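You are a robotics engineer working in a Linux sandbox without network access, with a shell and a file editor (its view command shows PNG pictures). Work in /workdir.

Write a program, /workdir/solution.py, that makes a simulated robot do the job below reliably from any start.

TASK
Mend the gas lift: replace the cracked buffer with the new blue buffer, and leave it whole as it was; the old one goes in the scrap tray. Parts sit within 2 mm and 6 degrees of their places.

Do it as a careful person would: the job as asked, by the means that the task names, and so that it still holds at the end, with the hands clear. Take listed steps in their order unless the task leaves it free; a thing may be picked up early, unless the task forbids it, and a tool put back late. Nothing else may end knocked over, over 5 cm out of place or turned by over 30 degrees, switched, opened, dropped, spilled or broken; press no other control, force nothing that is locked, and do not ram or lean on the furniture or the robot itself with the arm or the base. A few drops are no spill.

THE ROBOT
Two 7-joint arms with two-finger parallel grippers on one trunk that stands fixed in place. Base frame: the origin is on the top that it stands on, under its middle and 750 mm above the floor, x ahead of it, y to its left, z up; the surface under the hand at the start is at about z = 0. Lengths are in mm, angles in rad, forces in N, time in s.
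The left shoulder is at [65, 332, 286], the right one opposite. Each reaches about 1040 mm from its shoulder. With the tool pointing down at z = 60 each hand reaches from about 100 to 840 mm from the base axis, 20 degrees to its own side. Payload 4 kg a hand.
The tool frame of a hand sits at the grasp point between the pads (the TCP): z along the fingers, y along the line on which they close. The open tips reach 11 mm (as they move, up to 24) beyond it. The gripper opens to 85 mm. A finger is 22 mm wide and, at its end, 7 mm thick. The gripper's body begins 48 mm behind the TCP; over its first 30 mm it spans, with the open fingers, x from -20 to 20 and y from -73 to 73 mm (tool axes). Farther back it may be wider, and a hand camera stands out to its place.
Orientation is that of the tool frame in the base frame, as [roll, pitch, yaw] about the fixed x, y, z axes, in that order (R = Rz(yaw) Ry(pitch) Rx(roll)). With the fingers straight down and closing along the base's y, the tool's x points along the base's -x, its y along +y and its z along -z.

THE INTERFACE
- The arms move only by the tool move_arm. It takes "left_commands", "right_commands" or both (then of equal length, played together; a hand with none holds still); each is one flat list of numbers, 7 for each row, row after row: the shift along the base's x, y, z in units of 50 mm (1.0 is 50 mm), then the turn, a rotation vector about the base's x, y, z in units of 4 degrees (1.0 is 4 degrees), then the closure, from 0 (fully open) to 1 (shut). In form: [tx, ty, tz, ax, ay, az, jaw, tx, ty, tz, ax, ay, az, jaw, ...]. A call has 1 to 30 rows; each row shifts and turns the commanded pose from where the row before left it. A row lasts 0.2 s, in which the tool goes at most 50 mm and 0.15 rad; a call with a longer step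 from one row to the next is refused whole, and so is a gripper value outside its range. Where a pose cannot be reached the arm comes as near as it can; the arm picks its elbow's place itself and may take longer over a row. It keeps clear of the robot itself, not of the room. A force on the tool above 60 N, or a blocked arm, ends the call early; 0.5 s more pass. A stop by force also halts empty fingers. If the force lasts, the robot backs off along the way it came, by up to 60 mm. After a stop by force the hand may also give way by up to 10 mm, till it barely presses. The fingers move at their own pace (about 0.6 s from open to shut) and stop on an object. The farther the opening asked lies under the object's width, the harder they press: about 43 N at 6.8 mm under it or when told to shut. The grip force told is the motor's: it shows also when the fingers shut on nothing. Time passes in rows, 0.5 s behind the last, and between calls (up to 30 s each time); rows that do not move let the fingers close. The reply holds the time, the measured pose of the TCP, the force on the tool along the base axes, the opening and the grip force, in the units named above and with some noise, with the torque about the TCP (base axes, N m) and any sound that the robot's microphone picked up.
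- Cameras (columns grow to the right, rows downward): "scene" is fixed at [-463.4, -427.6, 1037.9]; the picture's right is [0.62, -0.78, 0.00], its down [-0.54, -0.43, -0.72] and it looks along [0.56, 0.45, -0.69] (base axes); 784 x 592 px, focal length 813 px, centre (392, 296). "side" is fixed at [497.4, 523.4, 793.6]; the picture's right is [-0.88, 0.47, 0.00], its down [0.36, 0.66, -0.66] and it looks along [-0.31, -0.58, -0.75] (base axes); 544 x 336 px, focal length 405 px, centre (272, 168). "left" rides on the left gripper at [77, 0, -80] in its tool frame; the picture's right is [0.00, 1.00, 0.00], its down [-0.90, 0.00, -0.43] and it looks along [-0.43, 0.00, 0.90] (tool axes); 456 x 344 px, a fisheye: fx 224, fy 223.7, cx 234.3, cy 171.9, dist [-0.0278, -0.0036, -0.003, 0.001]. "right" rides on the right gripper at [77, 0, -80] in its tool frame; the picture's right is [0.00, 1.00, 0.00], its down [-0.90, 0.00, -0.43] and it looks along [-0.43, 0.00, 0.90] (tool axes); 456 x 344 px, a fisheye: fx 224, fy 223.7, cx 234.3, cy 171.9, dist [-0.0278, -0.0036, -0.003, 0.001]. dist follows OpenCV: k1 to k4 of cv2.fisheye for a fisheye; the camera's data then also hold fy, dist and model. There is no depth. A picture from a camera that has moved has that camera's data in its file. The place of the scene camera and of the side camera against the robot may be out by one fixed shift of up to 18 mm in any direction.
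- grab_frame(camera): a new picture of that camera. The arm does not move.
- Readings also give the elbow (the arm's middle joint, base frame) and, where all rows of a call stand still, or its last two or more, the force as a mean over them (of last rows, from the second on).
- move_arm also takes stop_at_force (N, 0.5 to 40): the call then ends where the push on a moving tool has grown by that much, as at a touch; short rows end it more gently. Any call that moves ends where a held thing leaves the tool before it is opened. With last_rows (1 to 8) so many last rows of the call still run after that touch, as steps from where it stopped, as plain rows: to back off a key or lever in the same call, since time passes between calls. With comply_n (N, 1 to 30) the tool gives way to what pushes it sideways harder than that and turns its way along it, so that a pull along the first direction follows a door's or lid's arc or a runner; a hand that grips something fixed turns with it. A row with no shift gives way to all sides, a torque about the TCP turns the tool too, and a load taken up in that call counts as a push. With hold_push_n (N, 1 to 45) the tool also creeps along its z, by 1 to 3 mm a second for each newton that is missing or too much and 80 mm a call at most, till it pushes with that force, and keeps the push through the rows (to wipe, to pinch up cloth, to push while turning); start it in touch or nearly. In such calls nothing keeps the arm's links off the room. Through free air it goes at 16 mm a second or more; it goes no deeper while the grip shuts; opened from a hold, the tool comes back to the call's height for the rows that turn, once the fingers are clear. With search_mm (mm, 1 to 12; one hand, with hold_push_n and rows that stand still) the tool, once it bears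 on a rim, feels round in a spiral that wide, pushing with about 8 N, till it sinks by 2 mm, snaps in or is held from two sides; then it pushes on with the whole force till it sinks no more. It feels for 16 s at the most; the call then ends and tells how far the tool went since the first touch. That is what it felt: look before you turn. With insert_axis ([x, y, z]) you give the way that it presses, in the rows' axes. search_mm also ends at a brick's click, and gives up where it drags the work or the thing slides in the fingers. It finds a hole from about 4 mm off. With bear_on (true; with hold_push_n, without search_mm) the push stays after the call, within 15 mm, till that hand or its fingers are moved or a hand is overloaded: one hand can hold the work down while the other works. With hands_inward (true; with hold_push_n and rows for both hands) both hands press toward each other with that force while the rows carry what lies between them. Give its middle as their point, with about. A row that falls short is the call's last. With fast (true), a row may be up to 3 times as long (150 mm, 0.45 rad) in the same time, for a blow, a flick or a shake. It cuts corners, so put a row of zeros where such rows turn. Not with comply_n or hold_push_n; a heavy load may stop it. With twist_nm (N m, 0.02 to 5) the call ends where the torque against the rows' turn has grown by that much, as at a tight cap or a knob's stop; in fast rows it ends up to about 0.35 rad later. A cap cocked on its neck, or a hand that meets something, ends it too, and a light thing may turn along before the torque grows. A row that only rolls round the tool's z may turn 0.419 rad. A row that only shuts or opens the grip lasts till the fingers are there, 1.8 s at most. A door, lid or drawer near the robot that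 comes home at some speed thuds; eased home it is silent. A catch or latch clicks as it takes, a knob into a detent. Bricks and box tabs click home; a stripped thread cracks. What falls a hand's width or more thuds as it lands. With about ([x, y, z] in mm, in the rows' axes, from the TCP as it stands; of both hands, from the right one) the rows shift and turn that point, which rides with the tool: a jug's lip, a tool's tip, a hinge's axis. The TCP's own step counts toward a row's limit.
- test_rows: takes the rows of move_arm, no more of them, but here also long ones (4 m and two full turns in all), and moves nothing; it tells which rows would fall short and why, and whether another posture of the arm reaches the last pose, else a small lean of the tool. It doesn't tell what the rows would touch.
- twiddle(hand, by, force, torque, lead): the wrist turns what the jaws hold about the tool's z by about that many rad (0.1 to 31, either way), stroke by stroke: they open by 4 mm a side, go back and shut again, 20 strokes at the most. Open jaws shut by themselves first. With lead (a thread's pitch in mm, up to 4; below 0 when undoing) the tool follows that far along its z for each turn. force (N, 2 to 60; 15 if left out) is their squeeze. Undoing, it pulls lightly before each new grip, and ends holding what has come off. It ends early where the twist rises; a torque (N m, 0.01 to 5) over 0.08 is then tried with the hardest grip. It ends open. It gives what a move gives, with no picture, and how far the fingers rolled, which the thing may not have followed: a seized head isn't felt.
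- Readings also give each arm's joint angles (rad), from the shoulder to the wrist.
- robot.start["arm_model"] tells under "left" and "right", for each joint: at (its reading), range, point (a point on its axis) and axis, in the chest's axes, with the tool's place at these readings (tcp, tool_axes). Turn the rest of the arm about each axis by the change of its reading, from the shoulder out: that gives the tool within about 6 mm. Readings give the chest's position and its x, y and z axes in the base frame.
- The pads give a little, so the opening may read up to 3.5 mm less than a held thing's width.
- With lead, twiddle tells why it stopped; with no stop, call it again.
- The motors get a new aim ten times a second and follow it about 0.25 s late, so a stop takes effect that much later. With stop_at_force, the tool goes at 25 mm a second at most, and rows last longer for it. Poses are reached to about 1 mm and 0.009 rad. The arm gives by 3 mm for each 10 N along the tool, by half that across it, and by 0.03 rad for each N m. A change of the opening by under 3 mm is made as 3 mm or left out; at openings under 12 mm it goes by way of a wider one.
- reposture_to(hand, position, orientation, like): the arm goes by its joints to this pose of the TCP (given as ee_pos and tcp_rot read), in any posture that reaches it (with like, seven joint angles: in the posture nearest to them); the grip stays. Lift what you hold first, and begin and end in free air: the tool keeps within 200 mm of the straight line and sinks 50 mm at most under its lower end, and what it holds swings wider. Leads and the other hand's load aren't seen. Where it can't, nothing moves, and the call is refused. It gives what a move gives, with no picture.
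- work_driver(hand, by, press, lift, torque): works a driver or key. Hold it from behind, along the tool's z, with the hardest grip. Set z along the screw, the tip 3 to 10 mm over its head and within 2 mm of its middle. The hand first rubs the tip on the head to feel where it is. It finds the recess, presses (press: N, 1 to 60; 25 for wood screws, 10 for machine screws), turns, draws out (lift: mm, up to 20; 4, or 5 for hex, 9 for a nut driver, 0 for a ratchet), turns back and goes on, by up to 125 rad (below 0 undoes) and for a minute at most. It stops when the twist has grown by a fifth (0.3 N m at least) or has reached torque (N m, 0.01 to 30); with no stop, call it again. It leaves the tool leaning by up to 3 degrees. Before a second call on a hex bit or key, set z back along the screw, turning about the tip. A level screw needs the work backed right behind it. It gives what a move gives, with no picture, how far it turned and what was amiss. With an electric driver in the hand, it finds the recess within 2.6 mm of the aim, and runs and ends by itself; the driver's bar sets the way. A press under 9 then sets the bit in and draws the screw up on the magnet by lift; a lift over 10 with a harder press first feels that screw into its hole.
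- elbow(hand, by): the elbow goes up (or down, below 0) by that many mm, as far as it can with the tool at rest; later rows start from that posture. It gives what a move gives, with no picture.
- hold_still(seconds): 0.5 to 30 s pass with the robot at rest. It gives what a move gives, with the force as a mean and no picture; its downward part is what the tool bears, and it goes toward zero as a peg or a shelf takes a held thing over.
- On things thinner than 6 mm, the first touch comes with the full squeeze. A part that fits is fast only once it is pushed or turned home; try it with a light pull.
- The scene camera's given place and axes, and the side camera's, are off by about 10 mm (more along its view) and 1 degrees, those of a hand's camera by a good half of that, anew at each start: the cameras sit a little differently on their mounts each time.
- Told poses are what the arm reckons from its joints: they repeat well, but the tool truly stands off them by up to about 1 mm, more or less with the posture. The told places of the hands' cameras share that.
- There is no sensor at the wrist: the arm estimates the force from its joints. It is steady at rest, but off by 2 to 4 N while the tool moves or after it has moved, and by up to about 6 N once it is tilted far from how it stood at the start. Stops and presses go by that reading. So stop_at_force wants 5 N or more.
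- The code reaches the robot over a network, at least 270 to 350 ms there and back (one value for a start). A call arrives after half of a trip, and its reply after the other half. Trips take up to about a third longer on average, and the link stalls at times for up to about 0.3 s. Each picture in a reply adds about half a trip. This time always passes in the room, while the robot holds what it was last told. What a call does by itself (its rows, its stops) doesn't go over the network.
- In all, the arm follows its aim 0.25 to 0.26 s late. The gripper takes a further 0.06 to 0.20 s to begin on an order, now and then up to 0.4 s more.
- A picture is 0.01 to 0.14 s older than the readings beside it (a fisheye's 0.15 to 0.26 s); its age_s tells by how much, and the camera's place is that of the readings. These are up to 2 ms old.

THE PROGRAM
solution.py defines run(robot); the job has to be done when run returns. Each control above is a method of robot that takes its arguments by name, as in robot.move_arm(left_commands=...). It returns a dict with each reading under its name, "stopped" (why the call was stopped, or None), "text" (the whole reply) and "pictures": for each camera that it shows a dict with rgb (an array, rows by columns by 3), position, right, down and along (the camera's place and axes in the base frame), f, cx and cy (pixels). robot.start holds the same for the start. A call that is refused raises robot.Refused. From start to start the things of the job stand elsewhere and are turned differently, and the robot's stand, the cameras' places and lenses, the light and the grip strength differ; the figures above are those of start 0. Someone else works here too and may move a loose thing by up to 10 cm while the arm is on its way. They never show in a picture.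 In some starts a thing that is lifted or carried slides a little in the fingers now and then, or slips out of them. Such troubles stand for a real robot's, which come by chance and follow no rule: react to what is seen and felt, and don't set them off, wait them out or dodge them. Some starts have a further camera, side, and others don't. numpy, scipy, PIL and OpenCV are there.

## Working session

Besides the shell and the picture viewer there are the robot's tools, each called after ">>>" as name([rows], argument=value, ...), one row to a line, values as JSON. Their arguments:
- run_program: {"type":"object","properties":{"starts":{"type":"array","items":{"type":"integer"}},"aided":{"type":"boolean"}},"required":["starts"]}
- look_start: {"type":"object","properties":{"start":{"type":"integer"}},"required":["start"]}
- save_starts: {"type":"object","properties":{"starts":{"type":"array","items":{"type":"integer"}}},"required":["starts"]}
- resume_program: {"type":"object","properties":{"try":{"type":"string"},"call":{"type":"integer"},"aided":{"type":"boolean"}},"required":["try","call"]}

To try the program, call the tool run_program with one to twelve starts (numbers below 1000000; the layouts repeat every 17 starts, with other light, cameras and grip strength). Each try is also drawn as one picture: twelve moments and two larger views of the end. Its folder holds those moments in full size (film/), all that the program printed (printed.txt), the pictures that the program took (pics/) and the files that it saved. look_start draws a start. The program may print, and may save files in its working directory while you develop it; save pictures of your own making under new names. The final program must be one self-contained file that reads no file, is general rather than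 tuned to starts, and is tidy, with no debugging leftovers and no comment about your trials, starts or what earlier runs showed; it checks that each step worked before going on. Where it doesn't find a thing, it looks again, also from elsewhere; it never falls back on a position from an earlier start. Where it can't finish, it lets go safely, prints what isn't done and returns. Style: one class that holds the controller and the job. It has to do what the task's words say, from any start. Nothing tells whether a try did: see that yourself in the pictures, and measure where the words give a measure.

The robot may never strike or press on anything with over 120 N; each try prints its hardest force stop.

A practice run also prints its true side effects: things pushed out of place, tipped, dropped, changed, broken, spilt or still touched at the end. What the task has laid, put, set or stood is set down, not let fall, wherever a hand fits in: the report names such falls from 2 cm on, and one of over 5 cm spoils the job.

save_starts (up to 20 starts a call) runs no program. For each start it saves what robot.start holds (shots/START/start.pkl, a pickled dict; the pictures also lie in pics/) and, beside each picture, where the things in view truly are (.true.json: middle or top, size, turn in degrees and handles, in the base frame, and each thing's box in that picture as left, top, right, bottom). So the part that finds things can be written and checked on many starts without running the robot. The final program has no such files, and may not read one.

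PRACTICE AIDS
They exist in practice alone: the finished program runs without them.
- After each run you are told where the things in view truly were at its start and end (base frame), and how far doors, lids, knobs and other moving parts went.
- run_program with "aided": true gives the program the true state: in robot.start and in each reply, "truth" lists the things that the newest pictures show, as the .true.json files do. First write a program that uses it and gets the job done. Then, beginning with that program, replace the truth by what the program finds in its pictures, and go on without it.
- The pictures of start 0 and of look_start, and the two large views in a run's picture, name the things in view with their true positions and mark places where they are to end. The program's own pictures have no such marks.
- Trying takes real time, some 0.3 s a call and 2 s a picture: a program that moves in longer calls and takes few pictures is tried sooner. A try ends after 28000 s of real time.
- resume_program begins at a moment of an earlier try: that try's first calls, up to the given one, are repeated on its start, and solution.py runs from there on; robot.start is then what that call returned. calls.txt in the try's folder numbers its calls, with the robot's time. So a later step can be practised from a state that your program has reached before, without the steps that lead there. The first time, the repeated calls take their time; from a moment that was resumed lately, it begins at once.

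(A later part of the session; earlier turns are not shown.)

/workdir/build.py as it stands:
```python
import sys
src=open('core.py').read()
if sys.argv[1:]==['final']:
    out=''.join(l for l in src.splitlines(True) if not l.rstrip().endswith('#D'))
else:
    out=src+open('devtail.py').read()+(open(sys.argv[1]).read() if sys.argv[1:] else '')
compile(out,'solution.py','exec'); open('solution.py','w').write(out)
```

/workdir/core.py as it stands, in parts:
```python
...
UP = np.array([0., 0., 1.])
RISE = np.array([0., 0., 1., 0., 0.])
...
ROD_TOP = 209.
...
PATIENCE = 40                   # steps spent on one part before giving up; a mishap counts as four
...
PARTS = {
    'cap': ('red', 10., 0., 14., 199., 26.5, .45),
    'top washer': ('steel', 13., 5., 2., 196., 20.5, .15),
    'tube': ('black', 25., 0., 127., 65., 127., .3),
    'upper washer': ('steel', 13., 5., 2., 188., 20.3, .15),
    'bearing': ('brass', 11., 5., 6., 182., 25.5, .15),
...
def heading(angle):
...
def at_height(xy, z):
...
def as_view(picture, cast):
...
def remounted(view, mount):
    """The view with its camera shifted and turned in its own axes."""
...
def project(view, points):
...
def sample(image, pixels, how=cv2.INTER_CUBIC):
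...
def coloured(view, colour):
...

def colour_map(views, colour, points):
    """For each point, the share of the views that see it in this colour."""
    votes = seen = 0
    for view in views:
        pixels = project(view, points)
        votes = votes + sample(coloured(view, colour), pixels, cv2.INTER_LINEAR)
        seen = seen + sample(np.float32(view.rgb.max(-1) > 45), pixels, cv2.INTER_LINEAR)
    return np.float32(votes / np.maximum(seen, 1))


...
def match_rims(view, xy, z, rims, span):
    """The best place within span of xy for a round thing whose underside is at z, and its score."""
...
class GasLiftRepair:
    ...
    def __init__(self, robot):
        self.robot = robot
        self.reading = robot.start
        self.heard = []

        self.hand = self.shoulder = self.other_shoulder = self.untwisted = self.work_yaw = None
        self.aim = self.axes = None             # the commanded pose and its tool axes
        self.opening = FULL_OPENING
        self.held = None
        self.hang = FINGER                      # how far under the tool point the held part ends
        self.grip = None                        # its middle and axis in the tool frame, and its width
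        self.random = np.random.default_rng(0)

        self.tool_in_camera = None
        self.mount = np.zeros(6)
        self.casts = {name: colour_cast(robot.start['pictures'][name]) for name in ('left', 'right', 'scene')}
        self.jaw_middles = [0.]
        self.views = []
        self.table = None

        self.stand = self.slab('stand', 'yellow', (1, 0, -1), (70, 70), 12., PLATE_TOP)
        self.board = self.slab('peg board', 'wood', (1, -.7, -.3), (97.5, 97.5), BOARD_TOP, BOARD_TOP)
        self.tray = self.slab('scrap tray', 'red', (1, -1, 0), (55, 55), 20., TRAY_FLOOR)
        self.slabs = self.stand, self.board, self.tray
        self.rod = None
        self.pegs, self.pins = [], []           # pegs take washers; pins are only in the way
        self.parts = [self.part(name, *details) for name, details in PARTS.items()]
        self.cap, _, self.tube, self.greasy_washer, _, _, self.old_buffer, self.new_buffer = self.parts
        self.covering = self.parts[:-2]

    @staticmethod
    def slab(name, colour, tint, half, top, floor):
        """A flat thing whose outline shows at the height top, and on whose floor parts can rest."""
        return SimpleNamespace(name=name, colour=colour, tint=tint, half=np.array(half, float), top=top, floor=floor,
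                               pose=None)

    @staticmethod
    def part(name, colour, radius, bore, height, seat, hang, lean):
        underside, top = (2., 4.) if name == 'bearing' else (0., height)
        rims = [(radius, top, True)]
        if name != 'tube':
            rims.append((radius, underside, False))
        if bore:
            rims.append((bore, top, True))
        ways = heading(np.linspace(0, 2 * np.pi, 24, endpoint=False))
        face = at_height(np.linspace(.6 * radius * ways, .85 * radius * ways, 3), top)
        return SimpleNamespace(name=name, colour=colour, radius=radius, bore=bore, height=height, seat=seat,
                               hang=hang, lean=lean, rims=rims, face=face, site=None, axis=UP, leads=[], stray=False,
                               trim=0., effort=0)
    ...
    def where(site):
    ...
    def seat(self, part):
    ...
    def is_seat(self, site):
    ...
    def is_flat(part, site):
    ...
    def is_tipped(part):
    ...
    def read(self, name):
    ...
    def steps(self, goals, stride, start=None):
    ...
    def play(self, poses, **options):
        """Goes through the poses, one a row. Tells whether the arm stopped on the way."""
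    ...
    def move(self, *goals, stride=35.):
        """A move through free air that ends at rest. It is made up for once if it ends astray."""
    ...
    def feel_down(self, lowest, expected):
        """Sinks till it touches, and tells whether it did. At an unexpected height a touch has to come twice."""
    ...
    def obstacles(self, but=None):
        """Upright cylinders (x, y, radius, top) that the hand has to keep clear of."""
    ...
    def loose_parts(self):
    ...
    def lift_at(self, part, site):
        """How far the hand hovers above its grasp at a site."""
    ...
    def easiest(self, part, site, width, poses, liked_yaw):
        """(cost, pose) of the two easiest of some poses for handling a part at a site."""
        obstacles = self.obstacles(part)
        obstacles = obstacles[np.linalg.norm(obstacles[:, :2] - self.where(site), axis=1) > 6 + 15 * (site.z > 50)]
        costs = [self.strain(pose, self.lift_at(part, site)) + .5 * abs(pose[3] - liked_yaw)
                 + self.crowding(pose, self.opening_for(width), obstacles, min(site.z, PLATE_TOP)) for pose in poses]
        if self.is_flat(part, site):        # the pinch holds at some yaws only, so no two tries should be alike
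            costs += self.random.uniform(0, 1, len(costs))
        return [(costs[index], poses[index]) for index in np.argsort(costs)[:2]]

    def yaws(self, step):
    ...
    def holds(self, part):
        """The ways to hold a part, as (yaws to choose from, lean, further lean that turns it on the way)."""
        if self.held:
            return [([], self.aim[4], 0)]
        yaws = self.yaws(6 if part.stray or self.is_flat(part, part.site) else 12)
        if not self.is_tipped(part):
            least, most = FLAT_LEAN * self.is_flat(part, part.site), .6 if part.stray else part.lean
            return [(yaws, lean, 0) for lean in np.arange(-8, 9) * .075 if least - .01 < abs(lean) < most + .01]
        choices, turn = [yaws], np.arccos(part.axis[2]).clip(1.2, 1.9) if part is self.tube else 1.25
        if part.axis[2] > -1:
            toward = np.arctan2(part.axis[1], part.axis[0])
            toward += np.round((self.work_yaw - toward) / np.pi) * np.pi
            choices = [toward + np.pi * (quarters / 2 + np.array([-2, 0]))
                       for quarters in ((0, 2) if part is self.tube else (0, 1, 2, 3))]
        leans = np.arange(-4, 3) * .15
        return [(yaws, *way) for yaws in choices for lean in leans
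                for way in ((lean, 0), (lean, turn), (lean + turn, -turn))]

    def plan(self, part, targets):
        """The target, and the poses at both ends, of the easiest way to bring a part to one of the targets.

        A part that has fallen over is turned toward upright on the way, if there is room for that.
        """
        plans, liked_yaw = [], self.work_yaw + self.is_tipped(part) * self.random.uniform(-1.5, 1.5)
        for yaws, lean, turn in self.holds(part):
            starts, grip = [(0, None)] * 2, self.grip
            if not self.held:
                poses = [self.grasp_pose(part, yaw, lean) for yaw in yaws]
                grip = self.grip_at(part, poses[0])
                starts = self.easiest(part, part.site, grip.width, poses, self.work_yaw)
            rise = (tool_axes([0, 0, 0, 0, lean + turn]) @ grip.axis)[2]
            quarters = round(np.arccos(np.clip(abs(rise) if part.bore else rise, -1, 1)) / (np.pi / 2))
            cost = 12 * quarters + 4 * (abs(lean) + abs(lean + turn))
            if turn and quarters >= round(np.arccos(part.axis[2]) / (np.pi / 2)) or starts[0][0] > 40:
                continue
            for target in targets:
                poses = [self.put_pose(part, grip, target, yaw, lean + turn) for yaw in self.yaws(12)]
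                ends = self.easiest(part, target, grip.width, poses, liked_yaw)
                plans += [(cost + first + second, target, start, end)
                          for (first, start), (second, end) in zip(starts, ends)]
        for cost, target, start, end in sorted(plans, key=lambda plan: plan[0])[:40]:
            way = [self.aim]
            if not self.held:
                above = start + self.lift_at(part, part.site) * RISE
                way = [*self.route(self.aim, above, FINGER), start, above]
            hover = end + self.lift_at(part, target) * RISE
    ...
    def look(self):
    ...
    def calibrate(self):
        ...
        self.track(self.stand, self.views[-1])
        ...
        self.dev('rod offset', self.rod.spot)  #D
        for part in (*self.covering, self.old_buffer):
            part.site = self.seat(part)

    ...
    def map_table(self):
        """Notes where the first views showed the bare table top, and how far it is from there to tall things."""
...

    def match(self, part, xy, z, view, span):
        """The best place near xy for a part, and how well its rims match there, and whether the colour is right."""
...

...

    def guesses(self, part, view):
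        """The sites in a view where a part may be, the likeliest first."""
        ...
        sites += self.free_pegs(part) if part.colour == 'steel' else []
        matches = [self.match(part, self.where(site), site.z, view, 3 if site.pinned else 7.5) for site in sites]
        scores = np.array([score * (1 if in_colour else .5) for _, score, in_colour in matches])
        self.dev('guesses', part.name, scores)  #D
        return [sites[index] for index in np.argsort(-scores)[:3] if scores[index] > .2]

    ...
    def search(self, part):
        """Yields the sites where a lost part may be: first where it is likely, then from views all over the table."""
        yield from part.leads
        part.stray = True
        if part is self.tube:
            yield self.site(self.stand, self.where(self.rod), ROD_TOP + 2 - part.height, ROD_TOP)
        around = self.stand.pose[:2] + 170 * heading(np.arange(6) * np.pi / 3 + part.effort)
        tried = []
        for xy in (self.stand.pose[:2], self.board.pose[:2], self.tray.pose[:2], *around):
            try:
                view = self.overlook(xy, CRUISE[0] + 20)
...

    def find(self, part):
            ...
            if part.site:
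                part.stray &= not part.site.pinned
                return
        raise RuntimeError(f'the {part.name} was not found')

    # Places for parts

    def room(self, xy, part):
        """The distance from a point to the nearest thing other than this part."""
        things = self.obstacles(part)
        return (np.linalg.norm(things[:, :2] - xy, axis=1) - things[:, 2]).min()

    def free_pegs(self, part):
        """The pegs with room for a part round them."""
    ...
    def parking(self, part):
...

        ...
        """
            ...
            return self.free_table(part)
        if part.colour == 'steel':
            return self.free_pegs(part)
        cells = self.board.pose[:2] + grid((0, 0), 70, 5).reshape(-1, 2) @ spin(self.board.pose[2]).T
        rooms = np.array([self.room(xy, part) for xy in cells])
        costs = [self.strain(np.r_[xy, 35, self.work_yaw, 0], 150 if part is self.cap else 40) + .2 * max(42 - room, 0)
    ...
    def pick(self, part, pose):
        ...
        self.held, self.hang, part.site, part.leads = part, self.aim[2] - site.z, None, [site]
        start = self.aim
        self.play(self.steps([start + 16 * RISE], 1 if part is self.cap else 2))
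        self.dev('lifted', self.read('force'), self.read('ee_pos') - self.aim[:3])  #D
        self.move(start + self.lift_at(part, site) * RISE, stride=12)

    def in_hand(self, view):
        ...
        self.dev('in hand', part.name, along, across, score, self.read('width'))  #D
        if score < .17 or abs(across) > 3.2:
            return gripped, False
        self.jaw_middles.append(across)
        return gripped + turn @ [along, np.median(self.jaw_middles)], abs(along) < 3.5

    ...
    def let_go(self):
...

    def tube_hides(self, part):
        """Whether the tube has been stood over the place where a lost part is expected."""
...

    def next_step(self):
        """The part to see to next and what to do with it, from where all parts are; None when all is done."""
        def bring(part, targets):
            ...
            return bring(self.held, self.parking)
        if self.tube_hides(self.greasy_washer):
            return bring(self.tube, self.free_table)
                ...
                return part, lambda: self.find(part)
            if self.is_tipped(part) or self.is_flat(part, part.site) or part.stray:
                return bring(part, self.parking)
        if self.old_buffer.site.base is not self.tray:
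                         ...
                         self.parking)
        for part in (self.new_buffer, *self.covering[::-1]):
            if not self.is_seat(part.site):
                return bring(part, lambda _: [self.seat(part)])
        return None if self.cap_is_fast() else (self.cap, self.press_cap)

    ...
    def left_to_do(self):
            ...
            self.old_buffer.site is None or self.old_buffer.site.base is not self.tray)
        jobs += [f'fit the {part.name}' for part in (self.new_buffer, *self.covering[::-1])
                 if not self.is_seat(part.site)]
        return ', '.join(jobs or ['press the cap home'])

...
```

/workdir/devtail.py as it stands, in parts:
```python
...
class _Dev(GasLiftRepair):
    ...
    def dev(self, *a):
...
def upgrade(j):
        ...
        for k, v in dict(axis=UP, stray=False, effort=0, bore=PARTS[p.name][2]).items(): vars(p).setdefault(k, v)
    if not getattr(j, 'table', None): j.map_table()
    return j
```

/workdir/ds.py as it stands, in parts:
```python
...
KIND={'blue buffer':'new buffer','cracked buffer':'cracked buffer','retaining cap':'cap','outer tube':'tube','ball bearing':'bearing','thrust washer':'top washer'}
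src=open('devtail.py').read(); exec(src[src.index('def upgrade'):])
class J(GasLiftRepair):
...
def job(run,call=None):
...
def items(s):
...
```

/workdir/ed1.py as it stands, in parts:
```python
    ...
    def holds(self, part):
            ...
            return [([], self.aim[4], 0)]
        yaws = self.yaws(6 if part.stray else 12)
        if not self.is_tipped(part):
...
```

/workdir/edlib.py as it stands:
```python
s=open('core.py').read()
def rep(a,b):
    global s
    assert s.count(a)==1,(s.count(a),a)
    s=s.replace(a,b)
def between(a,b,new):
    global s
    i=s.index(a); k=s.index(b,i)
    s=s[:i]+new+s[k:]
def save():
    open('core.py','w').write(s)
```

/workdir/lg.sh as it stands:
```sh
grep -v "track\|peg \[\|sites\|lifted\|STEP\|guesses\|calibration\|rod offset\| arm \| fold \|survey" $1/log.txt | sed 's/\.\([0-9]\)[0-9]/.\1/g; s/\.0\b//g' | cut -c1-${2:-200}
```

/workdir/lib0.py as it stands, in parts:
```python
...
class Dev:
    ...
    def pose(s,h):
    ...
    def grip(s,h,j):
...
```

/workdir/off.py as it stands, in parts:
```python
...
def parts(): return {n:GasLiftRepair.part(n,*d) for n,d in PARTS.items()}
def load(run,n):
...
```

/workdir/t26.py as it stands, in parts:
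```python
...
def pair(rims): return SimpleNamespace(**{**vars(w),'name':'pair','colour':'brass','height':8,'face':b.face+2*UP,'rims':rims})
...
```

```bash
cd /workdir && cp core.py core_v6.py
python3 - <<'E'
from edlib import *
rep('''def colour_map(views, colour, points):''','''def share(view, colour, pixels):
    return sample(coloured(view, colour), pixels, cv2.INTER_LINEAR).mean()


def shows_balls(view, face):
    """Whether the pixels round a face show the bearing's seven pale balls in their brass cage."""
    red, _, blue = sample(view.rgb, face).mean(0).T
    return abs(np.fft.rfft((red - blue) / (red + blue + 1))[7]) / len(red) > .02


def colour_map(views, colour, points):''')
rep('''        self.parts = [self.part(name, *details) for name, details in PARTS.items()]
        self.cap, _, self.tube, self.greasy_washer, _, _, self.old_buffer, self.new_buffer = self.parts
        self.covering = self.parts[:-2]
''','''        self.parts = [self.part(name, *details) for name, details in PARTS.items()]
        (self.cap, _, self.tube, self.greasy_washer, self.bearing, self.lower_washer,
         self.old_buffer, self.new_buffer) = self.parts
        self.pair = self.stacked(self.bearing, self.lower_washer)       # the washer gives the better grip
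        self.parts[4:6] = [self.pair]
''')
rep('''    @staticmethod
    def site(base''','''    @staticmethod
    def stacked(rider, carrier):
        """Two parts that are handled as one, by the lower of them."""
        rims = [(carrier.radius, z, False) for z in (0, carrier.height)]
        rims += [(radius, z + carrier.height, all_round) for radius, z, all_round in rider.rims]
        return SimpleNamespace(**{**vars(carrier), 'name': f'{rider.name} on the {carrier.name}', 'rims': rims,
                                  'colour': rider.colour, 'face': rider.face + carrier.height * UP,
                                  'height': carrier.height + rider.height})

    @staticmethod
    def site(base''')
rep('''        for part in (*self.covering, self.old_buffer):
            part.site = self.seat(part)''','''        for part in self.parts[:-1]:
            part.site = self.seat(part)''')
rep('''        for part in (self.new_buffer, *self.covering[::-1]):
            if not self.is_seat(part.site):
                return bring(part, lambda _: [self.seat(part)])
''','''        for part in self.to_fit():
            return bring(part, lambda _: [self.seat(part)])
''')
rep('''        jobs += [f'fit the {part.name}' for part in (self.new_buffer, *self.covering[::-1])
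                 if not self.is_seat(part.site)]
''','''        jobs += [f'fit the {part.name}' for part in self.to_fit()]
''')
rep('''    def next_step(self):''','''    def to_fit(self):
        """The parts that still have to go on the rod, from the bottom up."""
        return [part for part in self.parts[::-1] if part is not self.old_buffer and not self.is_seat(part.site)]

    def next_step(self):''')
between('''    def match(self, part, xy''','''    def guesses(''','''    def match(self, part, site, view):
        """The best place for a part at about a site, how well its rims match there, and the pixels of its face."""
        span = .75 if self.is_seat(site) else 3 if site.pinned else max(7.5, .6 * part.radius)
        xy, score = match_rims(view, self.where(site), site.z, part.rims, span)
        return xy, score, project(view, part.face + at_height(xy, site.z))

    def sight(self, part, site, view):
        """The site of a part that shows at or near this one, or None."""
        xy, score, face = self.match(part, site, view)
        self.dev('sight', part.name, 'seat' if self.is_seat(site) else site.z, xy - self.where(site), score, share(view, part.colour, face))  #D
        enough = .3 if part.colour != 'steel' else .7 if site.pinned else .55
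        if score < .15 or share(view, part.colour, face) < enough:
            return None
        if part.colour == 'brass' and not shows_balls(view, face):
            self.dev('no balls')  #D
            return None
        return site if self.is_seat(site) else self.site(site.base, xy, site.z, site.top, site.pinned)

''')
rep('''        matches = [self.match(part, self.where(site), site.z, view, 3 if site.pinned else 7.5) for site in sites]
        scores = np.array([score * (1 if in_colour else .5) for _, score, in_colour in matches])
''','''        matches = [self.match(part, site, view) for site in sites]
        scores = np.array([score * (1 if share(view, part.colour, face) > .5 else .5) for _, score, face in matches])
''')
rep('''        yield from part.leads
        part.stray = True
        if part is self.tube:
            yield self.site(self.stand, self.where(self.rod), ROD_TOP + 2 - part.height, ROD_TOP)
        around = self.stand.pose[:2] + 170 * heading(np.arange(6) * np.pi / 3 + part.effort)
''','''        yield from part.leads
        part.stray = True
        if part is self.pair:
            return
        if part is self.tube:
            yield self.site(self.stand, self.where(self.rod), ROD_TOP + 2 - part.height, ROD_TOP)
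        around = self.stand.pose[:2] + min(150 + 7 * part.effort, 320) * heading(np.arange(6) * np.pi / 3 + part.effort)
''')
rep('''                return
        raise RuntimeError(f'the {part.name} was not found')
''','''                return
        if part is self.pair:
            self.parts[4:5] = self.bearing, self.lower_washer
            self.lower_washer.leads = part.leads
            return
        for other in self.loose_parts():
            other.stray |= self.covers(other, part)
        raise RuntimeError(f'the {part.name} was not found')

    def covers(self, other, part):
        """Whether another part stands where a lost one is expected."""
        if part.site or not part.leads or not other.site or other.site.pinned:
            return False
        return np.linalg.norm(self.where(other.site) - self.where(part.leads[0])) < other.radius
''')
between('''    def tube_hides(''','''    def to_fit(''','')
rep('self.tube_hides(self.greasy_washer)','self.covers(self.tube, self.greasy_washer)')
rep('''    def room(self, xy, part):
        """The distance from a point to the nearest thing other than this part."""
        things = self.obstacles(part)''','''    def room(self, xy, but=None):
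        """The distance from a point to the nearest thing."""
        things = self.obstacles(but)''')
rep("rooms = np.array([self.room(xy, part) for xy in cells])","rooms = np.array([self.room(xy) for xy in cells])")
rep('''        if part.colour == 'steel':
            return self.free_pegs(part)''','''        if part.colour == 'steel' or part is self.pair:
            return self.free_pegs(part)''')
rep('''        if self.is_flat(part, site):        # the pinch holds at some yaws only, so no two tries should be alike
            costs += self.random.uniform(0, 1, len(costs))
''','')
rep('''        A part that has fallen over is turned toward upright on the way, if there is room for that.
        """
        plans, liked_yaw = [], self.work_yaw + self.is_tipped(part) * self.random.uniform(-1.5, 1.5)
''','''        A part that has fallen over is turned toward upright on the way, if there is room for that. One that has
        strayed may be graspable from some sides only, so each try comes from another side.
        """
        plans, sides = [], self.random.uniform(-1.5, 1.5, 2)
        pick_yaw, put_yaw = self.work_yaw + sides * [part.stray, self.is_tipped(part)]
''')
rep("starts = self.easiest(part, part.site, grip.width, poses, self.work_yaw)","starts = self.easiest(part, part.site, grip.width, poses, pick_yaw)")
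rep("ends = self.easiest(part, target, grip.width, poses, liked_yaw)","ends = self.easiest(part, target, grip.width, poses, put_yaw)")
rep('''        start = self.aim
        self.play(self.steps([start + 16 * RISE], 1 if part is self.cap else 2))
        self.dev('lifted', self.read('force'), self.read('ee_pos') - self.aim[:3])  #D
        self.move(start + self.lift_at(part, site) * RISE, stride=12)
''','''        self.lift(part, site)

    def lift(self, part, site):
        """Lifts the gripped part off its site. If the cracked buffer clings to it, it is set back for another try."""
        start = self.aim
        self.play(self.steps([start + 16 * RISE], 1 if part is self.cap else 2))
        self.dev('lifted', self.read('force'), self.read('ee_pos') - self.aim[:3])  #D
        on_buffer = site.z == self.lower_washer.seat and self.is_seat(self.old_buffer.site)
        if on_buffer and part.effort < PATIENCE / 4 and not self.buffer_stays():
            self.feel_down(start[2] - 4, [start[2]])
            self.let_go()
            part.site = site
        self.move(start + self.lift_at(part, site) * RISE, stride=12)

    def buffer_stays(self):
        """Whether the foot of the cracked buffer still shows at its seat, on the camera's side."""
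        self.move(self.aim)
        view, buffer = self.look(), self.old_buffer
        foot = self.where(buffer.site) - .8 * buffer.radius * heading(self.aim[3] + np.linspace(-.5, .5, 9))
        self.dev('foot', share(view, buffer.colour, project(view, at_height(foot[None], buffer.seat + 2))))  #D
        return share(view, buffer.colour, project(view, at_height(foot[None], buffer.seat + 2))) > .4
''')
rep("if score < .17 or abs(across) > 3.2:","if score < .17 or abs(across) > 3.2 or along < -2.6:")
rep("return gripped + turn @ [along, np.median(self.jaw_middles)], abs(along) < 3.5","return gripped + turn @ [along, np.median(self.jaw_middles)], along < 3.5")
save()
E
grep -n "share" core.py | cut -c1-140
```

```text
157:def share(view, colour, pixels):
168:    """For each point, the share of the views that see it in this colour."""
180:    shares = colour_map(views, thing.colour, at_height(cells, thing.top))
186:        scores = cv2.filter2D(shares, -1, kernel, borderType=cv2.BORDER_CONSTANT)
232:    """Parameters that lay outlines(parameters) on the fields' edges, and the share of points that fit."""
865:        values, share = fit_outlines(fields, outlines, guess, spread, (20, 14, 10, 6, 3, 2))
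866:        self.dev('calibration', len(views), share, values[:3], 1000 * values[3:6], values[6:])  #D
867:        if share < .5:
889:            pose, share = fit_outlines([field], lambda pose: [slab_outline(view, pose, thing.half, thing.top)],
891:            self.dev('track', thing.name, pose - thing.pose, share)  #D
892:            if share > .4:
969:        self.dev('sight', part.name, 'seat' if self.is_seat(site) else site.z, xy - self.where(site), score, share(view, part.colour, fa
971:        if score < .15 or share(view, part.colour, face) < enough:
992:        scores = np.array([score * (1 if share(view, part.colour, face) > .5 else .5) for _, score, face in matches])
1198:        self.dev('foot', share(view, buffer.colour, project(view, at_height(foot[None], buffer.seat + 2))))  #D
1199:        return share(view, buffer.colour, project(view, at_height(foot[None], buffer.seat + 2))) > .4
```

```bash
cd /workdir && python3 - <<'E'
import re
from edlib import *
import edlib
edlib.s=edlib.s.replace('def share(view','def colour_share(view').replace(' share(view',' colour_share(view')
rep('''        scores = np.array([score * (1 if colour_share(view, part.colour, face) > .5 else .5) for _, score, face in matches])
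''','''        scores = np.array([score / (1 + (colour_share(view, part.colour, face) < .5)) for _, score, face in matches])
''')
rep("                part.stray &= not part.site.pinned\n","                fallen = self.is_tipped(part) or self.is_flat(part, part.site)\n                part.stray = (part.stray or fallen) and not part.site.pinned\n")
rep("            if self.is_tipped(part) or self.is_flat(part, part.site) or part.stray:\n","            if part.stray:\n")
rep("yaws = self.yaws(6 if part.stray or self.is_flat(part, part.site) else 12)","yaws = self.yaws(6 if part.stray else 12)")
save()
E
python3 - <<'E'
import re
s=open('devtail.py').read()
s=s.replace("    if not getattr(j, 'table', None): j.map_table()","""    if not hasattr(j, 'pair'):
        j.bearing, j.lower_washer = j.parts[4:6]; j.pair = j.stacked(j.bearing, j.lower_washer)
        if j.is_seat(j.bearing.site) and j.is_seat(j.lower_washer.site): j.parts[4:6] = [j.pair]
    if not getattr(j, 'table', None): j.map_table()""")
open('devtail.py','w').write(s)
E
cat > t28.py <<'E'
from ds import *
j=job('043_start34',107)
for f in sorted(glob.glob('runs/046_start34/pics/*right.png')):
    p=json.load(open(f[:-4]+'.json')); p['rgb']=cv2.imread(f)[...,::-1].copy(); v=remounted(as_view(p,j.casts['right']),j.mount)
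    b=j.old_buffer; foot=j.where(b.site)-.8*b.radius*heading(-.3+np.linspace(-.5,.5,9))
    print(f,colour_share(v,'brown',project(v,at_height(foot[None],164))))
for s in range(31,43):
    run=f'043_start{s}'; L=open(f'runs/{run}/log.txt').read()
    for key in ('sight bearing seat','sight lower washer seat','sight cracked buffer seat'):
        k=re.search(r'c(\d+) p(\d+) '+key,L)
        if k:
            v=load(run,int(k[2])); j=job(run); foot=j.where(j.rod)-8.8*heading(v.aim[3]+np.linspace(-.5,.5,9))
            print(s,'%.2f'%colour_share(v,'brown',project(v,at_height(foot[None],164))),end=' | ')
    print()
E
python3 t28.py
```

```text
runs/046_start34/pics/147_right.png 0.0
runs/046_start34/pics/150_right.png 0.0
runs/046_start34/pics/153_right.png 1.0
runs/046_start34/pics/158_right.png 1.0
runs/046_start34/pics/162_right.png 1.0
runs/046_start34/pics/167_right.png 1.0
runs/046_start34/pics/171_right.png 1.0
31 1.00 | 31 1.00 | 31 1.00 | 
32 1.00 | 32 0.00 | 
33 1.00 | 33 1.00 | 33 1.00 | 
34 1.00 | 34 0.00 | 
35 1.00 | 35 1.00 | 35 1.00 | 
36 1.00 | 36 1.00 | 36 1.00 | 
37 1.00 | 37 1.00 | 37 1.00 | 
38 1.00 | 38 1.00 | 38 1.00 | 
39 1.00 | 39 1.00 | 39 1.00 | 

41 1.00 | 41 1.00 | 41 1.00 | 
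42 1.00 | 42 1.00 | 42 1.00 | 
```

```bash
cd /workdir && python3 build.py && python3 -m pyflakes core.py
```

```text
python3.13: No module named pyflakes
```

>>> run_program(starts=[31,32,33,34,35,36,37,38,39,40,41,42])

```text
start 31: the program ran to its end; ended at 516 s after 259 calls; force stops 0; side effects: none; picture: runs/047_start31/film.png
truly, at the start (base frame, mm): gas lift stand middle [269.0, -96.0, 105.0], turned -81.0 degrees; blue buffer middle [319.0, -329.0, 18.0], turned 93.0 degrees; outer tube middle [269.0, -96.0, 130.0], turned -81.0 degrees; thrust washer middle [269.0, -96.0, 197.0], turned -81.0 degrees; retaining cap middle [269.0, -96.0, 206.0], turned -81.0 degrees; scrap top [254.0, 78.0, 4.0], turned -98.0 degrees; gas lift leaflet middle [596.0, -46.0, 133.0], turned -87.0 degrees; scrap tray middle [254.0, 78.0, 15.0], turned -98.0 degrees
truly, at the end (base frame, mm): gas lift stand middle [269.0, -96.0, 105.0], turned -81.0 degrees; blue buffer middle [269.0, -95.0, 171.0], turned 93.0 degrees; outer tube middle [268.0, -96.0, 130.0], turned -80.0 degrees; thrust washer middle [269.0, -95.0, 197.0], turned -78.0 degrees; retaining cap middle [269.0, -96.0, 206.0], turned -80.0 degrees; cracked buffer middle [250.0, 79.0, 13.0], turned -81.0 degrees; scrap top [254.0, 78.0, 4.0], turned -98.0 degrees; scrap tray middle [254.0, 78.0, 15.0], turned -98.0 degrees; peg board middle [295.0, -288.0, 13.0], turned -90.0 degrees; gas lift leaflet middle [596.0, -46.0, 133.0], turned -87.0 degrees
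The gas lift is mended.

start 32: the program ran to its end; ended at 514 s after 266 calls; force stops 0; side effects: none; picture: runs/047_start32/film.png
truly, at the start (base frame, mm): gas lift stand middle [342.0, 82.0, 105.0], turned -89.0 degrees; blue buffer middle [308.0, -148.0, 18.0], turned 26.0 degrees; outer tube middle [342.0, 82.0, 130.0], turned -89.0 degrees; thrust washer middle [342.0, 82.0, 197.0], turned -89.0 degrees; retaining cap middle [342.0, 82.0, 206.0], turned -89.0 degrees; scrap top [221.0, 242.0, 4.0], turned -75.0 degrees; gas lift leaflet middle [537.0, 138.0, 133.0], turned -93.0 degrees; peg board middle [295.0, -140.0, 13.0], turned -90.0 degrees
truly, at the end (base frame, mm): gas lift stand middle [342.0, 82.0, 105.0], turned -89.0 degrees; blue buffer middle [343.0, 83.0, 171.0], turned 38.0 degrees; outer tube middle [342.0, 83.0, 130.0], turned -92.0 degrees; thrust washer middle [342.0, 82.0, 197.0], turned -92.0 degrees; retaining cap middle [342.0, 82.0, 206.0], turned -92.0 degrees; cracked buffer middle [225.0, 244.0, 13.0], turned -89.0 degrees; scrap top [221.0, 242.0, 4.0], turned -75.0 degrees; gas lift leaflet middle [537.0, 138.0, 133.0], turned -93.0 degrees; scrap tray middle [221.0, 242.0, 15.0], turned -75.0 degrees; peg board middle [295.0, -141.0, 13.0], turned -90.0 degrees; orange work t-shirt middle [183.0, 642.0, 44.0], its own corners (two of the hem, then the upper outer ends) [[191.0, 548.0, 3.0], [165.0, 652.0, 2.0], [311.0, 561.0, 12.0], [123.0, 573.0, 1.0]], the middle of its top edge [215.0, 752.0, 5.0], 12% lying open
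The gas lift is mended.

start 33: the program ran to its end; ended at 537 s after 260 calls; force stops 0; side effects: none; picture: runs/047_start33/film.png
truly, at the start (base frame, mm): gas lift stand middle [289.0, -266.0, 105.0], turned -45.0 degrees; blue buffer middle [487.0, -374.0, 18.0], turned 91.0 degrees; outer tube middle [289.0, -266.0, 130.0], turned -45.0 degrees; thrust washer middle [289.0, -266.0, 197.0], turned -45.0 degrees; retaining cap middle [289.0, -266.0, 206.0], turned -45.0 degrees; scrap top [176.0, -171.0, 4.0], turned -43.0 degrees; gas lift leaflet middle [604.0, -70.0, 133.0], turned -56.0 degrees; peg board middle [456.0, -365.0, 13.0], turned -41.0 degrees
truly, at the end (base frame, mm): gas lift stand middle [289.0, -266.0, 105.0], turned -45.0 degrees; blue buffer middle [289.0, -267.0, 171.0], turned 8.0 degrees; outer tube middle [289.0, -267.0, 130.0], turned -48.0 degrees; thrust washer middle [289.0, -267.0, 197.0], turned -46.0 degrees; retaining cap middle [289.0, -266.0, 206.0], turned -45.0 degrees; cracked buffer middle [182.0, -164.0, 13.0], turned 110.0 degrees; scrap top [176.0, -171.0, 4.0], turned -43.0 degrees; scrap tray middle [176.0, -171.0, 15.0], turned -43.0 degrees; peg board middle [457.0, -365.0, 13.0], turned -41.0 degrees; gas lift leaflet middle [604.0, -70.0, 133.0], turned -56.0 degrees
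The gas lift is mended.

start 34: the program ran to its end; ended at 544 s after 274 calls; force stops 0; side effects: none; picture: runs/047_start34/film.png
truly, at the start (base frame, mm): gas lift stand middle [309.0, 57.0, 105.0], turned -92.0 degrees; blue buffer middle [189.0, -187.0, 18.0], turned 158.0 degrees; outer tube middle [309.0, 57.0, 130.0], turned -92.0 degrees; thrust washer middle [309.0, 57.0, 197.0], turned -92.0 degrees; retaining cap middle [309.0, 57.0, 206.0], turned -92.0 degrees; scrap top [188.0, 229.0, 4.0], turned -104.0 degrees; gas lift leaflet middle [530.0, -26.0, 133.0], turned -100.0 degrees; peg board middle [253.0, -142.0, 13.0], turned -89.0 degrees
truly, at the end (base frame, mm): gas lift stand middle [309.0, 57.0, 105.0], turned -92.0 degrees; blue buffer middle [308.0, 58.0, 171.0], turned -94.0 degrees; outer tube middle [308.0, 58.0, 130.0], turned -92.0 degrees; thrust washer middle [308.0, 58.0, 197.0], turned -92.0 degrees; retaining cap middle [309.0, 57.0, 206.0], turned -93.0 degrees; cracked buffer middle [187.0, 232.0, 13.0], turned -93.0 degrees; scrap top [188.0, 230.0, 4.0], turned -104.0 degrees; gas lift leaflet middle [530.0, -26.0, 133.0], turned -100.0 degrees; scrap tray middle [188.0, 230.0, 15.0], turned -104.0 degrees; peg board middle [253.0, -143.0, 13.0], turned -89.0 degrees; orange work t-shirt middle [133.0, 642.0, 44.0], its own corners (two of the hem, then the upper outer ends) [[141.0, 548.0, 3.0], [115.0, 652.0, 2.0], [261.0, 561.0, 12.0], [73.0, 573.0, 1.0]], the middle of its top edge [165.0, 752.0, 5.0], 12% lying open
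Trying again because the new buffer is not where it was.
The gas lift is mended.

start 35: the program ran to its end; ended at 534 s after 276 calls; force stops 0; side effects: none; picture: runs/047_start35/film.png
truly, at the start (base frame, mm): gas lift stand middle [327.0, -82.0, 105.0], turned -76.0 degrees; blue buffer middle [294.0, -322.0, 18.0], turned -61.0 degrees; outer tube middle [327.0, -82.0, 130.0], turned -76.0 degrees; thrust washer middle [327.0, -82.0, 197.0], turned -76.0 degrees; retaining cap middle [327.0, -82.0, 206.0], turned -76.0 degrees; scrap top [229.0, 87.0, 4.0], turned -78.0 degrees; peg board middle [271.0, -286.0, 13.0], turned -91.0 degrees; gas lift leaflet middle [583.0, -39.0, 133.0], turned -79.0 degrees
truly, at the end (base frame, mm): gas lift stand middle [327.0, -82.0, 105.0], turned -76.0 degrees; blue buffer middle [326.0, -82.0, 171.0], turned -61.0 degrees; outer tube middle [326.0, -82.0, 130.0], turned -75.0 degrees; thrust washer middle [326.0, -82.0, 197.0], turned -75.0 degrees; retaining cap middle [327.0, -82.0, 206.0], turned -76.0 degrees; cracked buffer middle [226.0, 85.0, 13.0], turned -77.0 degrees; scrap top [229.0, 87.0, 4.0], turned -78.0 degrees; gas lift leaflet middle [583.0, -39.0, 133.0], turned -79.0 degrees; scrap tray middle [229.0, 87.0, 15.0], turned -78.0 degrees; peg board middle [271.0, -286.0, 13.0], turned -91.0 degrees
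Trying again because the bearing on the lower washer slipped out of the fingers.
The gas lift is mended.

start 36: the program ran to its end; ended at 625 s after 298 calls; force stops 0; side effects: none; picture: runs/047_start36/film.png
truly, at the start (base frame, mm): gas lift stand middle [225.0, 288.0, 105.0], turned -137.0 degrees; blue buffer middle [69.0, 78.0, 18.0], turned -121.0 degrees; outer tube middle [225.0, 288.0, 130.0], turned -137.0 degrees; thrust washer middle [225.0, 288.0, 197.0], turned -137.0 degrees; retaining cap middle [225.0, 288.0, 206.0], turned -137.0 degrees; scrap top [378.0, 390.0, 4.0], turned -108.0 degrees; gas lift leaflet middle [443.0, 19.0, 133.0], turned -144.0 degrees; scrap tray middle [378.0, 390.0, 15.0], turned -108.0 degrees
truly, at the end (base frame, mm): gas lift stand middle [225.0, 288.0, 105.0], turned -137.0 degrees; blue buffer middle [225.0, 288.0, 171.0], turned -111.0 degrees; outer tube middle [225.0, 289.0, 130.0], turned -141.0 degrees; thrust washer middle [226.0, 288.0, 197.0], turned -138.0 degrees; retaining cap middle [225.0, 288.0, 206.0], turned -139.0 degrees; cracked buffer middle [379.0, 396.0, 13.0], turned -137.0 degrees; scrap top [378.0, 390.0, 4.0], turned -108.0 degrees; scrap tray middle [378.0, 390.0, 15.0], turned -108.0 degrees; peg board middle [145.0, 82.0, 13.0], turned -135.0 degrees; gas lift leaflet middle [443.0, 19.0, 133.0], turned -144.0 degrees
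Trying again because the new buffer has slid in the fingers.
The gas lift is mended.

start 37: the program ran to its end; ended at 527 s after 255 calls; force stops 0; side effects: none; picture: runs/047_start37/film.png
truly, at the start (base frame, mm): gas lift stand middle [244.0, -93.0, 105.0], turned -74.0 degrees; blue buffer middle [225.0, -359.0, 18.0], turned 62.0 degrees; outer tube middle [244.0, -93.0, 130.0], turned -74.0 degrees; thrust washer middle [244.0, -93.0, 197.0], turned -74.0 degrees; retaining cap middle [244.0, -93.0, 206.0], turned -74.0 degrees; scrap top [256.0, 92.0, 4.0], turned -94.0 degrees; gas lift leaflet middle [588.0, -176.0, 133.0], turned -97.0 degrees; scrap tray middle [256.0, 92.0, 15.0], turned -94.0 degrees; peg board middle [295.0, -290.0, 13.0], turned -90.0 degrees
truly, at the end (base frame, mm): gas lift stand middle [244.0, -93.0, 105.0], turned -74.0 degrees; blue buffer middle [243.0, -93.0, 171.0], turned 49.0 degrees; outer tube middle [244.0, -92.0, 130.0], turned -74.0 degrees; thrust washer middle [243.0, -93.0, 197.0], turned -74.0 degrees; retaining cap middle [244.0, -93.0, 206.0], turned -74.0 degrees; cracked buffer middle [252.0, 92.0, 13.0], turned -74.0 degrees; scrap top [256.0, 92.0, 4.0], turned -94.0 degrees; scrap tray middle [256.0, 92.0, 15.0], turned -94.0 degrees; peg board middle [295.0, -290.0, 13.0], turned -90.0 degrees; gas lift leaflet middle [588.0, -176.0, 133.0], turned -97.0 degrees
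The gas lift is mended.

start 38: the program ran to its end; ended at 568 s after 307 calls; force stops 0; side effects: none; picture: runs/047_start38/film.png
truly, at the start (base frame, mm): gas lift stand middle [389.0, -167.0, 105.0], turned -33.0 degrees; blue buffer middle [472.0, -416.0, 18.0], turned -71.0 degrees; outer tube middle [389.0, -167.0, 130.0], turned -33.0 degrees; thrust washer middle [389.0, -167.0, 197.0], turned -33.0 degrees; retaining cap middle [389.0, -167.0, 206.0], turned -33.0 degrees; scrap top [203.0, -123.0, 4.0], turned -38.0 degrees; gas lift leaflet middle [525.0, 16.0, 133.0], turned -43.0 degrees
truly, at the end (base frame, mm): gas lift stand middle [390.0, -167.0, 105.0], turned -33.0 degrees; blue buffer middle [390.0, -167.0, 171.0], turned -72.0 degrees; outer tube middle [390.0, -166.0, 130.0], turned -29.0 degrees; thrust washer middle [389.0, -167.0, 197.0], turned -32.0 degrees; retaining cap middle [390.0, -167.0, 206.0], turned -31.0 degrees; cracked buffer middle [209.0, -119.0, 13.0], turned -30.0 degrees; scrap top [203.0, -123.0, 4.0], turned -38.0 degrees; gas lift leaflet middle [525.0, 16.0, 133.0], turned -43.0 degrees; scrap tray middle [203.0, -123.0, 15.0], turned -38.0 degrees; peg board middle [485.0, -349.0, 13.0], turned -45.0 degrees
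Trying again because the upper washer is not where it was.
Trying again because the upper washer is not where it was.
Trying again because the tube is not where it was.
The gas lift is mended.

start 39: the program ran to its end; ended at 393 s after 229 calls; force stops 0; side effects: none; picture: runs/047_start39/film.png
truly, at the start (base frame, mm): gas lift stand middle [179.0, 119.0, 105.0], turned -111.0 degrees; blue buffer middle [231.0, -175.0, 18.0], turned 152.0 degrees; outer tube middle [179.0, 119.0, 130.0], turned -111.0 degrees; thrust washer middle [179.0, 119.0, 197.0], turned -111.0 degrees; retaining cap middle [179.0, 119.0, 206.0], turned -111.0 degrees; scrap top [276.0, 282.0, 4.0], turned -90.0 degrees; gas lift leaflet middle [563.0, 48.0, 133.0], turned -96.0 degrees; peg board middle [295.0, -90.0, 13.0], turned -90.0 degrees
truly, at the end (base frame, mm): gas lift stand middle [179.0, 119.0, 105.0], turned -111.0 degrees; blue buffer middle [231.0, -175.0, 18.0], turned 152.0 degrees; thrust washer middle [178.0, 119.0, 181.0], turned -109.0 degrees; ball bearing middle [372.0, -140.0, 19.0], turned -118.0 degrees; thrust washer middle [377.0, -138.0, 10.0], turned -117.0 degrees; outer tube middle [359.0, 120.0, 66.0], turned -112.0 degrees; thrust washer middle [355.0, -90.0, 19.0], turned -113.0 degrees; retaining cap middle [353.0, -146.0, 16.0], turned -113.0 degrees; cracked buffer middle [179.0, 119.0, 171.0], turned -112.0 degrees; scrap top [276.0, 282.0, 4.0], turned -90.0 degrees; scrap tray middle [276.0, 282.0, 15.0], turned -90.0 degrees; peg board middle [295.0, -90.0, 13.0], turned -90.0 degrees; gas lift leaflet middle [563.0, 48.0, 133.0], turned -96.0 degrees
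Trying again because the upper washer was not gripped.
Trying again because the upper washer was not gripped.
Trying again because the upper washer was not gripped.
Trying again because the upper washer was not gripped.
Trying again because the upper washer was not gripped.
Trying again because the upper washer was not gripped.
Trying again because the upper washer was not gripped.
Trying again because the upper washer was not gripped.
Trying again because the upper washer was not gripped.
Trying again because the upper washer was not gripped.
Stopped because all tries with the upper washer have failed. Not done: put the cracked buffer in the scrap tray, fit the new buffer, fit the tube, fit the top washer, fit the cap.

start 40: the program ran to its end; ended at 523 s after 261 calls; force stops 0; side effects: none; picture: runs/047_start40/film.png
truly, at the start (base frame, mm): gas lift stand middle [320.0, 109.0, 105.0], turned -78.0 degrees; blue buffer middle [258.0, -165.0, 18.0], turned 129.0 degrees; outer tube middle [320.0, 109.0, 130.0], turned -78.0 degrees; thrust washer middle [320.0, 109.0, 197.0], turned -78.0 degrees; retaining cap middle [320.0, 109.0, 206.0], turned -78.0 degrees; scrap top [227.0, 292.0, 4.0], turned -75.0 degrees; gas lift leaflet middle [575.0, 65.0, 133.0], turned -86.0 degrees; peg board middle [315.0, -89.0, 13.0], turned -92.0 degrees
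truly, at the end (base frame, mm): gas lift stand middle [320.0, 109.0, 105.0], turned -78.0 degrees; blue buffer middle [321.0, 109.0, 171.0], turned 128.0 degrees; outer tube middle [320.0, 109.0, 130.0], turned -80.0 degrees; thrust washer middle [320.0, 109.0, 197.0], turned -79.0 degrees; retaining cap middle [320.0, 109.0, 206.0], turned -89.0 degrees; cracked buffer middle [230.0, 296.0, 13.0], turned -80.0 degrees; scrap top [227.0, 293.0, 4.0], turned -75.0 degrees; gas lift leaflet middle [575.0, 65.0, 133.0], turned -86.0 degrees; peg board middle [314.0, -90.0, 13.0], turned -93.0 degrees; scrap tray middle [227.0, 293.0, 15.0], turned -75.0 degrees
The gas lift is mended.

start 41: the program ran to its end; ended at 516 s after 256 calls; force stops 0; side effects: none; picture: runs/047_start41/film.png
truly, at the start (base frame, mm): gas lift stand middle [294.0, -257.0, 105.0], turned -61.0 degrees; blue buffer middle [441.0, -388.0, 18.0], turned -149.0 degrees; outer tube middle [294.0, -257.0, 130.0], turned -61.0 degrees; thrust washer middle [294.0, -257.0, 197.0], turned -61.0 degrees; retaining cap middle [294.0, -257.0, 206.0], turned -61.0 degrees; scrap top [208.0, -98.0, 4.0], turned -66.0 degrees; gas lift leaflet middle [552.0, -42.0, 133.0], turned -54.0 degrees; peg board middle [475.0, -364.0, 13.0], turned -44.0 degrees; scrap tray middle [208.0, -98.0, 15.0], turned -66.0 degrees
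truly, at the end (base frame, mm): gas lift stand middle [294.0, -257.0, 105.0], turned -61.0 degrees; blue buffer middle [293.0, -257.0, 171.0], turned -162.0 degrees; outer tube middle [293.0, -257.0, 130.0], turned -61.0 degrees; thrust washer middle [294.0, -257.0, 197.0], turned -61.0 degrees; retaining cap middle [294.0, -257.0, 206.0], turned -60.0 degrees; cracked buffer middle [210.0, -103.0, 13.0], turned -12.0 degrees; scrap top [208.0, -98.0, 4.0], turned -66.0 degrees; scrap tray middle [208.0, -98.0, 15.0], turned -66.0 degrees; peg board middle [475.0, -364.0, 13.0], turned -44.0 degrees; gas lift leaflet middle [552.0, -42.0, 133.0], turned -54.0 degrees
The gas lift is mended.

start 42: the program ran to its end; ended at 534 s after 258 calls; force stops 0; side effects: none; picture: runs/047_start42/film.png
truly, at the start (base frame, mm): gas lift stand middle [348.0, 111.0, 105.0], turned -110.0 degrees; blue buffer middle [284.0, -134.0, 18.0], turned -118.0 degrees; outer tube middle [348.0, 111.0, 130.0], turned -110.0 degrees; thrust washer middle [348.0, 111.0, 197.0], turned -110.0 degrees; retaining cap middle [348.0, 111.0, 206.0], turned -110.0 degrees; scrap top [208.0, 286.0, 4.0], turned -95.0 degrees; gas lift leaflet middle [609.0, 190.0, 133.0], turned -91.0 degrees; peg board middle [299.0, -91.0, 13.0], turned -90.0 degrees; orange work t-shirt middle [183.0, 692.0, 44.0], its own corners (two of the hem, then the upper outer ends) [[191.0, 598.0, 3.0], [165.0, 702.0, 2.0], [311.0, 611.0, 12.0], [123.0, 623.0, 1.0]], the middle of its top edge [215.0, 802.0, 5.0], 12% lying open
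truly, at the end (base frame, mm): gas lift stand middle [348.0, 111.0, 105.0], turned -110.0 degrees; blue buffer middle [348.0, 111.0, 171.0], turned -70.0 degrees; outer tube middle [348.0, 112.0, 130.0], turned -111.0 degrees; thrust washer middle [348.0, 111.0, 197.0], turned -116.0 degrees; retaining cap middle [348.0, 111.0, 206.0], turned -111.0 degrees; cracked buffer middle [206.0, 284.0, 13.0], turned -110.0 degrees; scrap top [208.0, 286.0, 4.0], turned -95.0 degrees; gas lift leaflet middle [609.0, 190.0, 133.0], turned -91.0 degrees; peg board middle [299.0, -91.0, 13.0], turned -90.0 degrees; scrap tray middle [208.0, 286.0, 15.0], turned -95.0 degrees
The gas lift is mended.
```

```bash
cd /workdir; sh lg.sh runs/047_start39 150 | sed -n 14,60p
```

```text
123 c71 p14 in hand top washer 0.8 -0.2 0.3 25.7
129 c73 p14 touch [-6.9 0.1]
129 c73 p14 down 0 0.1 -6.9 [0.5, -1.3, 1.2]
134 c76 p15 sight top washer 18 [0.2 0.5] 0.3 1
134 c77 p15 plan tube 0 [178.1 119.1 192 -0.2 0] [360 -143.5 136 -0.2 0]
141 c80 p16 sight tube seat [0.2 -0.2] 0.6 1
157 c84 p16 grip tube 49.2 28.1 [-0.1, -0.6, 1.8] [0 -0.2 0.5] [0, np.float64(-0.108638723893251)]
169 c89 p17 in hand tube 1.3 -0.3 0.4 49.2
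175 c91 p17 touch [0.9]
180 c94 p18 sight tube 9 [0.2 0.7] 0.6 1
180 c95 p18 plan tube 0 [360 -143.8 136 -0.2 0] [358.1 118.8 127 -0.2 0]
183 c98 p19 sight tube 9 [0 0] 0.6 1
192 c101 p19 grip tube 49.2 28.9 [-0.7, 0, 0.6] [0.2 -0 0.5] [0, np.float64(-0.217277447786502)]
201 c106 p20 in hand tube 0 0 0.4 49.2
207 c108 p20 touch [0.4]
212 c111 p21 sight tube 0 [0.9 0.9] 0.5 1
219 c115 p22 sight upper washer 23 [-7 1.9] 0.2 0
226 c119 p23 sight upper washer seat [-1.5 0.7] 0.1 0.9
226 c120 p23 plan upper washer 0 [178.1 118.9 208.3 -0.2 0] [354.4 -30.8 38.3 -0.2 0]
229 c123 p24 sight upper washer seat [-1.5 0] 0.2 1
238 c126 p24 grip upper washer 18.7 0 [1.1, -0.1, 0.7] [0.5 -0 -0] [0, np.float64(-0.108638723893251)]
238 c126 p24 MISHAP the upper washer was not gripped 18.7 [178.5 119.1 208.3 -0.2 0]
242 c131 p26 plan upper washer 0 [178.2 118.7 207.4 -0.2 0] [356.4 -31.7 37.4 -0.2 0]
246 c134 p27 sight upper washer seat [-1.5 0.2] 0.2 1
255 c137 p27 grip upper washer 18.7 0.1 [1.3, 0.3, 1.4] [-0.2 0.1 0.1] [0, np.float64(-0.108638723893251)]
255 c137 p27 MISHAP the upper washer was not gripped 18.7 [178 119.2 207.4 -0.2 0]
260 c142 p29 plan upper washer 0 [178.3 119 206.5 -0.2 0] [356.5 -31.3 36.5 -0.2 0]
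263 c145 p30 sight upper washer seat [-1.5 0] 0.2 1
272 c148 p30 grip upper washer 18.7 0.1 [0, 0.2, 0.2] [0.6 -0.2 -0.4] [0, np.float64(-0.108638723893251)]
272 c148 p30 MISHAP the upper washer was not gripped 18.7 [178.4 118.9 206.5 -0.2 0]
276 c153 p32 plan upper washer 0 [178.2 118.9 206.5 -0.2 0] [356.4 -31.4 36.5 -0.2 0]
280 c156 p33 sight upper washer seat [-1.5 0.2] 0.2 1
288 c159 p33 grip upper washer 18.7 0 [-0.2, 0.8, 0.6] [-0 -0.5 0.4] [0, np.float64(-0.108638723893251)]
288 c159 p33 MISHAP the upper washer was not gripped 18.7 [178.1 119.1 206.5 -0.2 0]
293 c164 p35 plan upper washer 0 [177.9 118.8 206.5 -0.2 0] [356.1 -31.5 36.5 -0.2 0]
296 c167 p36 sight upper washer seat [-1.5 0.4] 0.2 1
305 c170 p36 grip upper washer 18.7 0.1 [0.6, -1.2, 0.7] [-0.1 0.1 -0] [0, np.float64(-0.108638723893251)]
305 c170 p36 MISHAP the upper washer was not gripped 18.7 [178 118.9 206.5 -0.2 0]
310 c175 p38 plan upper washer 0 [178 118.8 206.5 -0.2 0] [356.2 -31.5 36.5 -0.2 0]
313 c178 p39 sight upper washer seat [-1.5 0.2] 0.2 1
322 c181 p39 grip upper washer 18.7 0 [-0.1, -1, -0.6] [-0.2 0.1 -0] [0, np.float64(-0.108638723893251)]
322 c181 p39 MISHAP the upper washer was not gripped 18.7 [178.2 118.6 206.5 -0.2 0]
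326 c186 p41 plan upper washer 0 [178 119 206.5 -0.2 0] [356.2 -31.2 36.5 -0.2 0]
330 c189 p42 sight upper washer seat [-1.5 0.2] 0.2 1
338 c192 p42 grip upper washer 18.7 0.1 [0.4, 0.7, 0.6] [-0 0.2 0.1] [0, np.float64(-0.108638723893251)]
338 c192 p42 MISHAP the upper washer was not gripped 18.7 [177.9 119.4 206.5 -0.2 0]
343 c197 p44 plan upper washer 0 [178.2 119 206.5 -0.2 0] [356.4 -31.4 36.5 -0.2 0]
```

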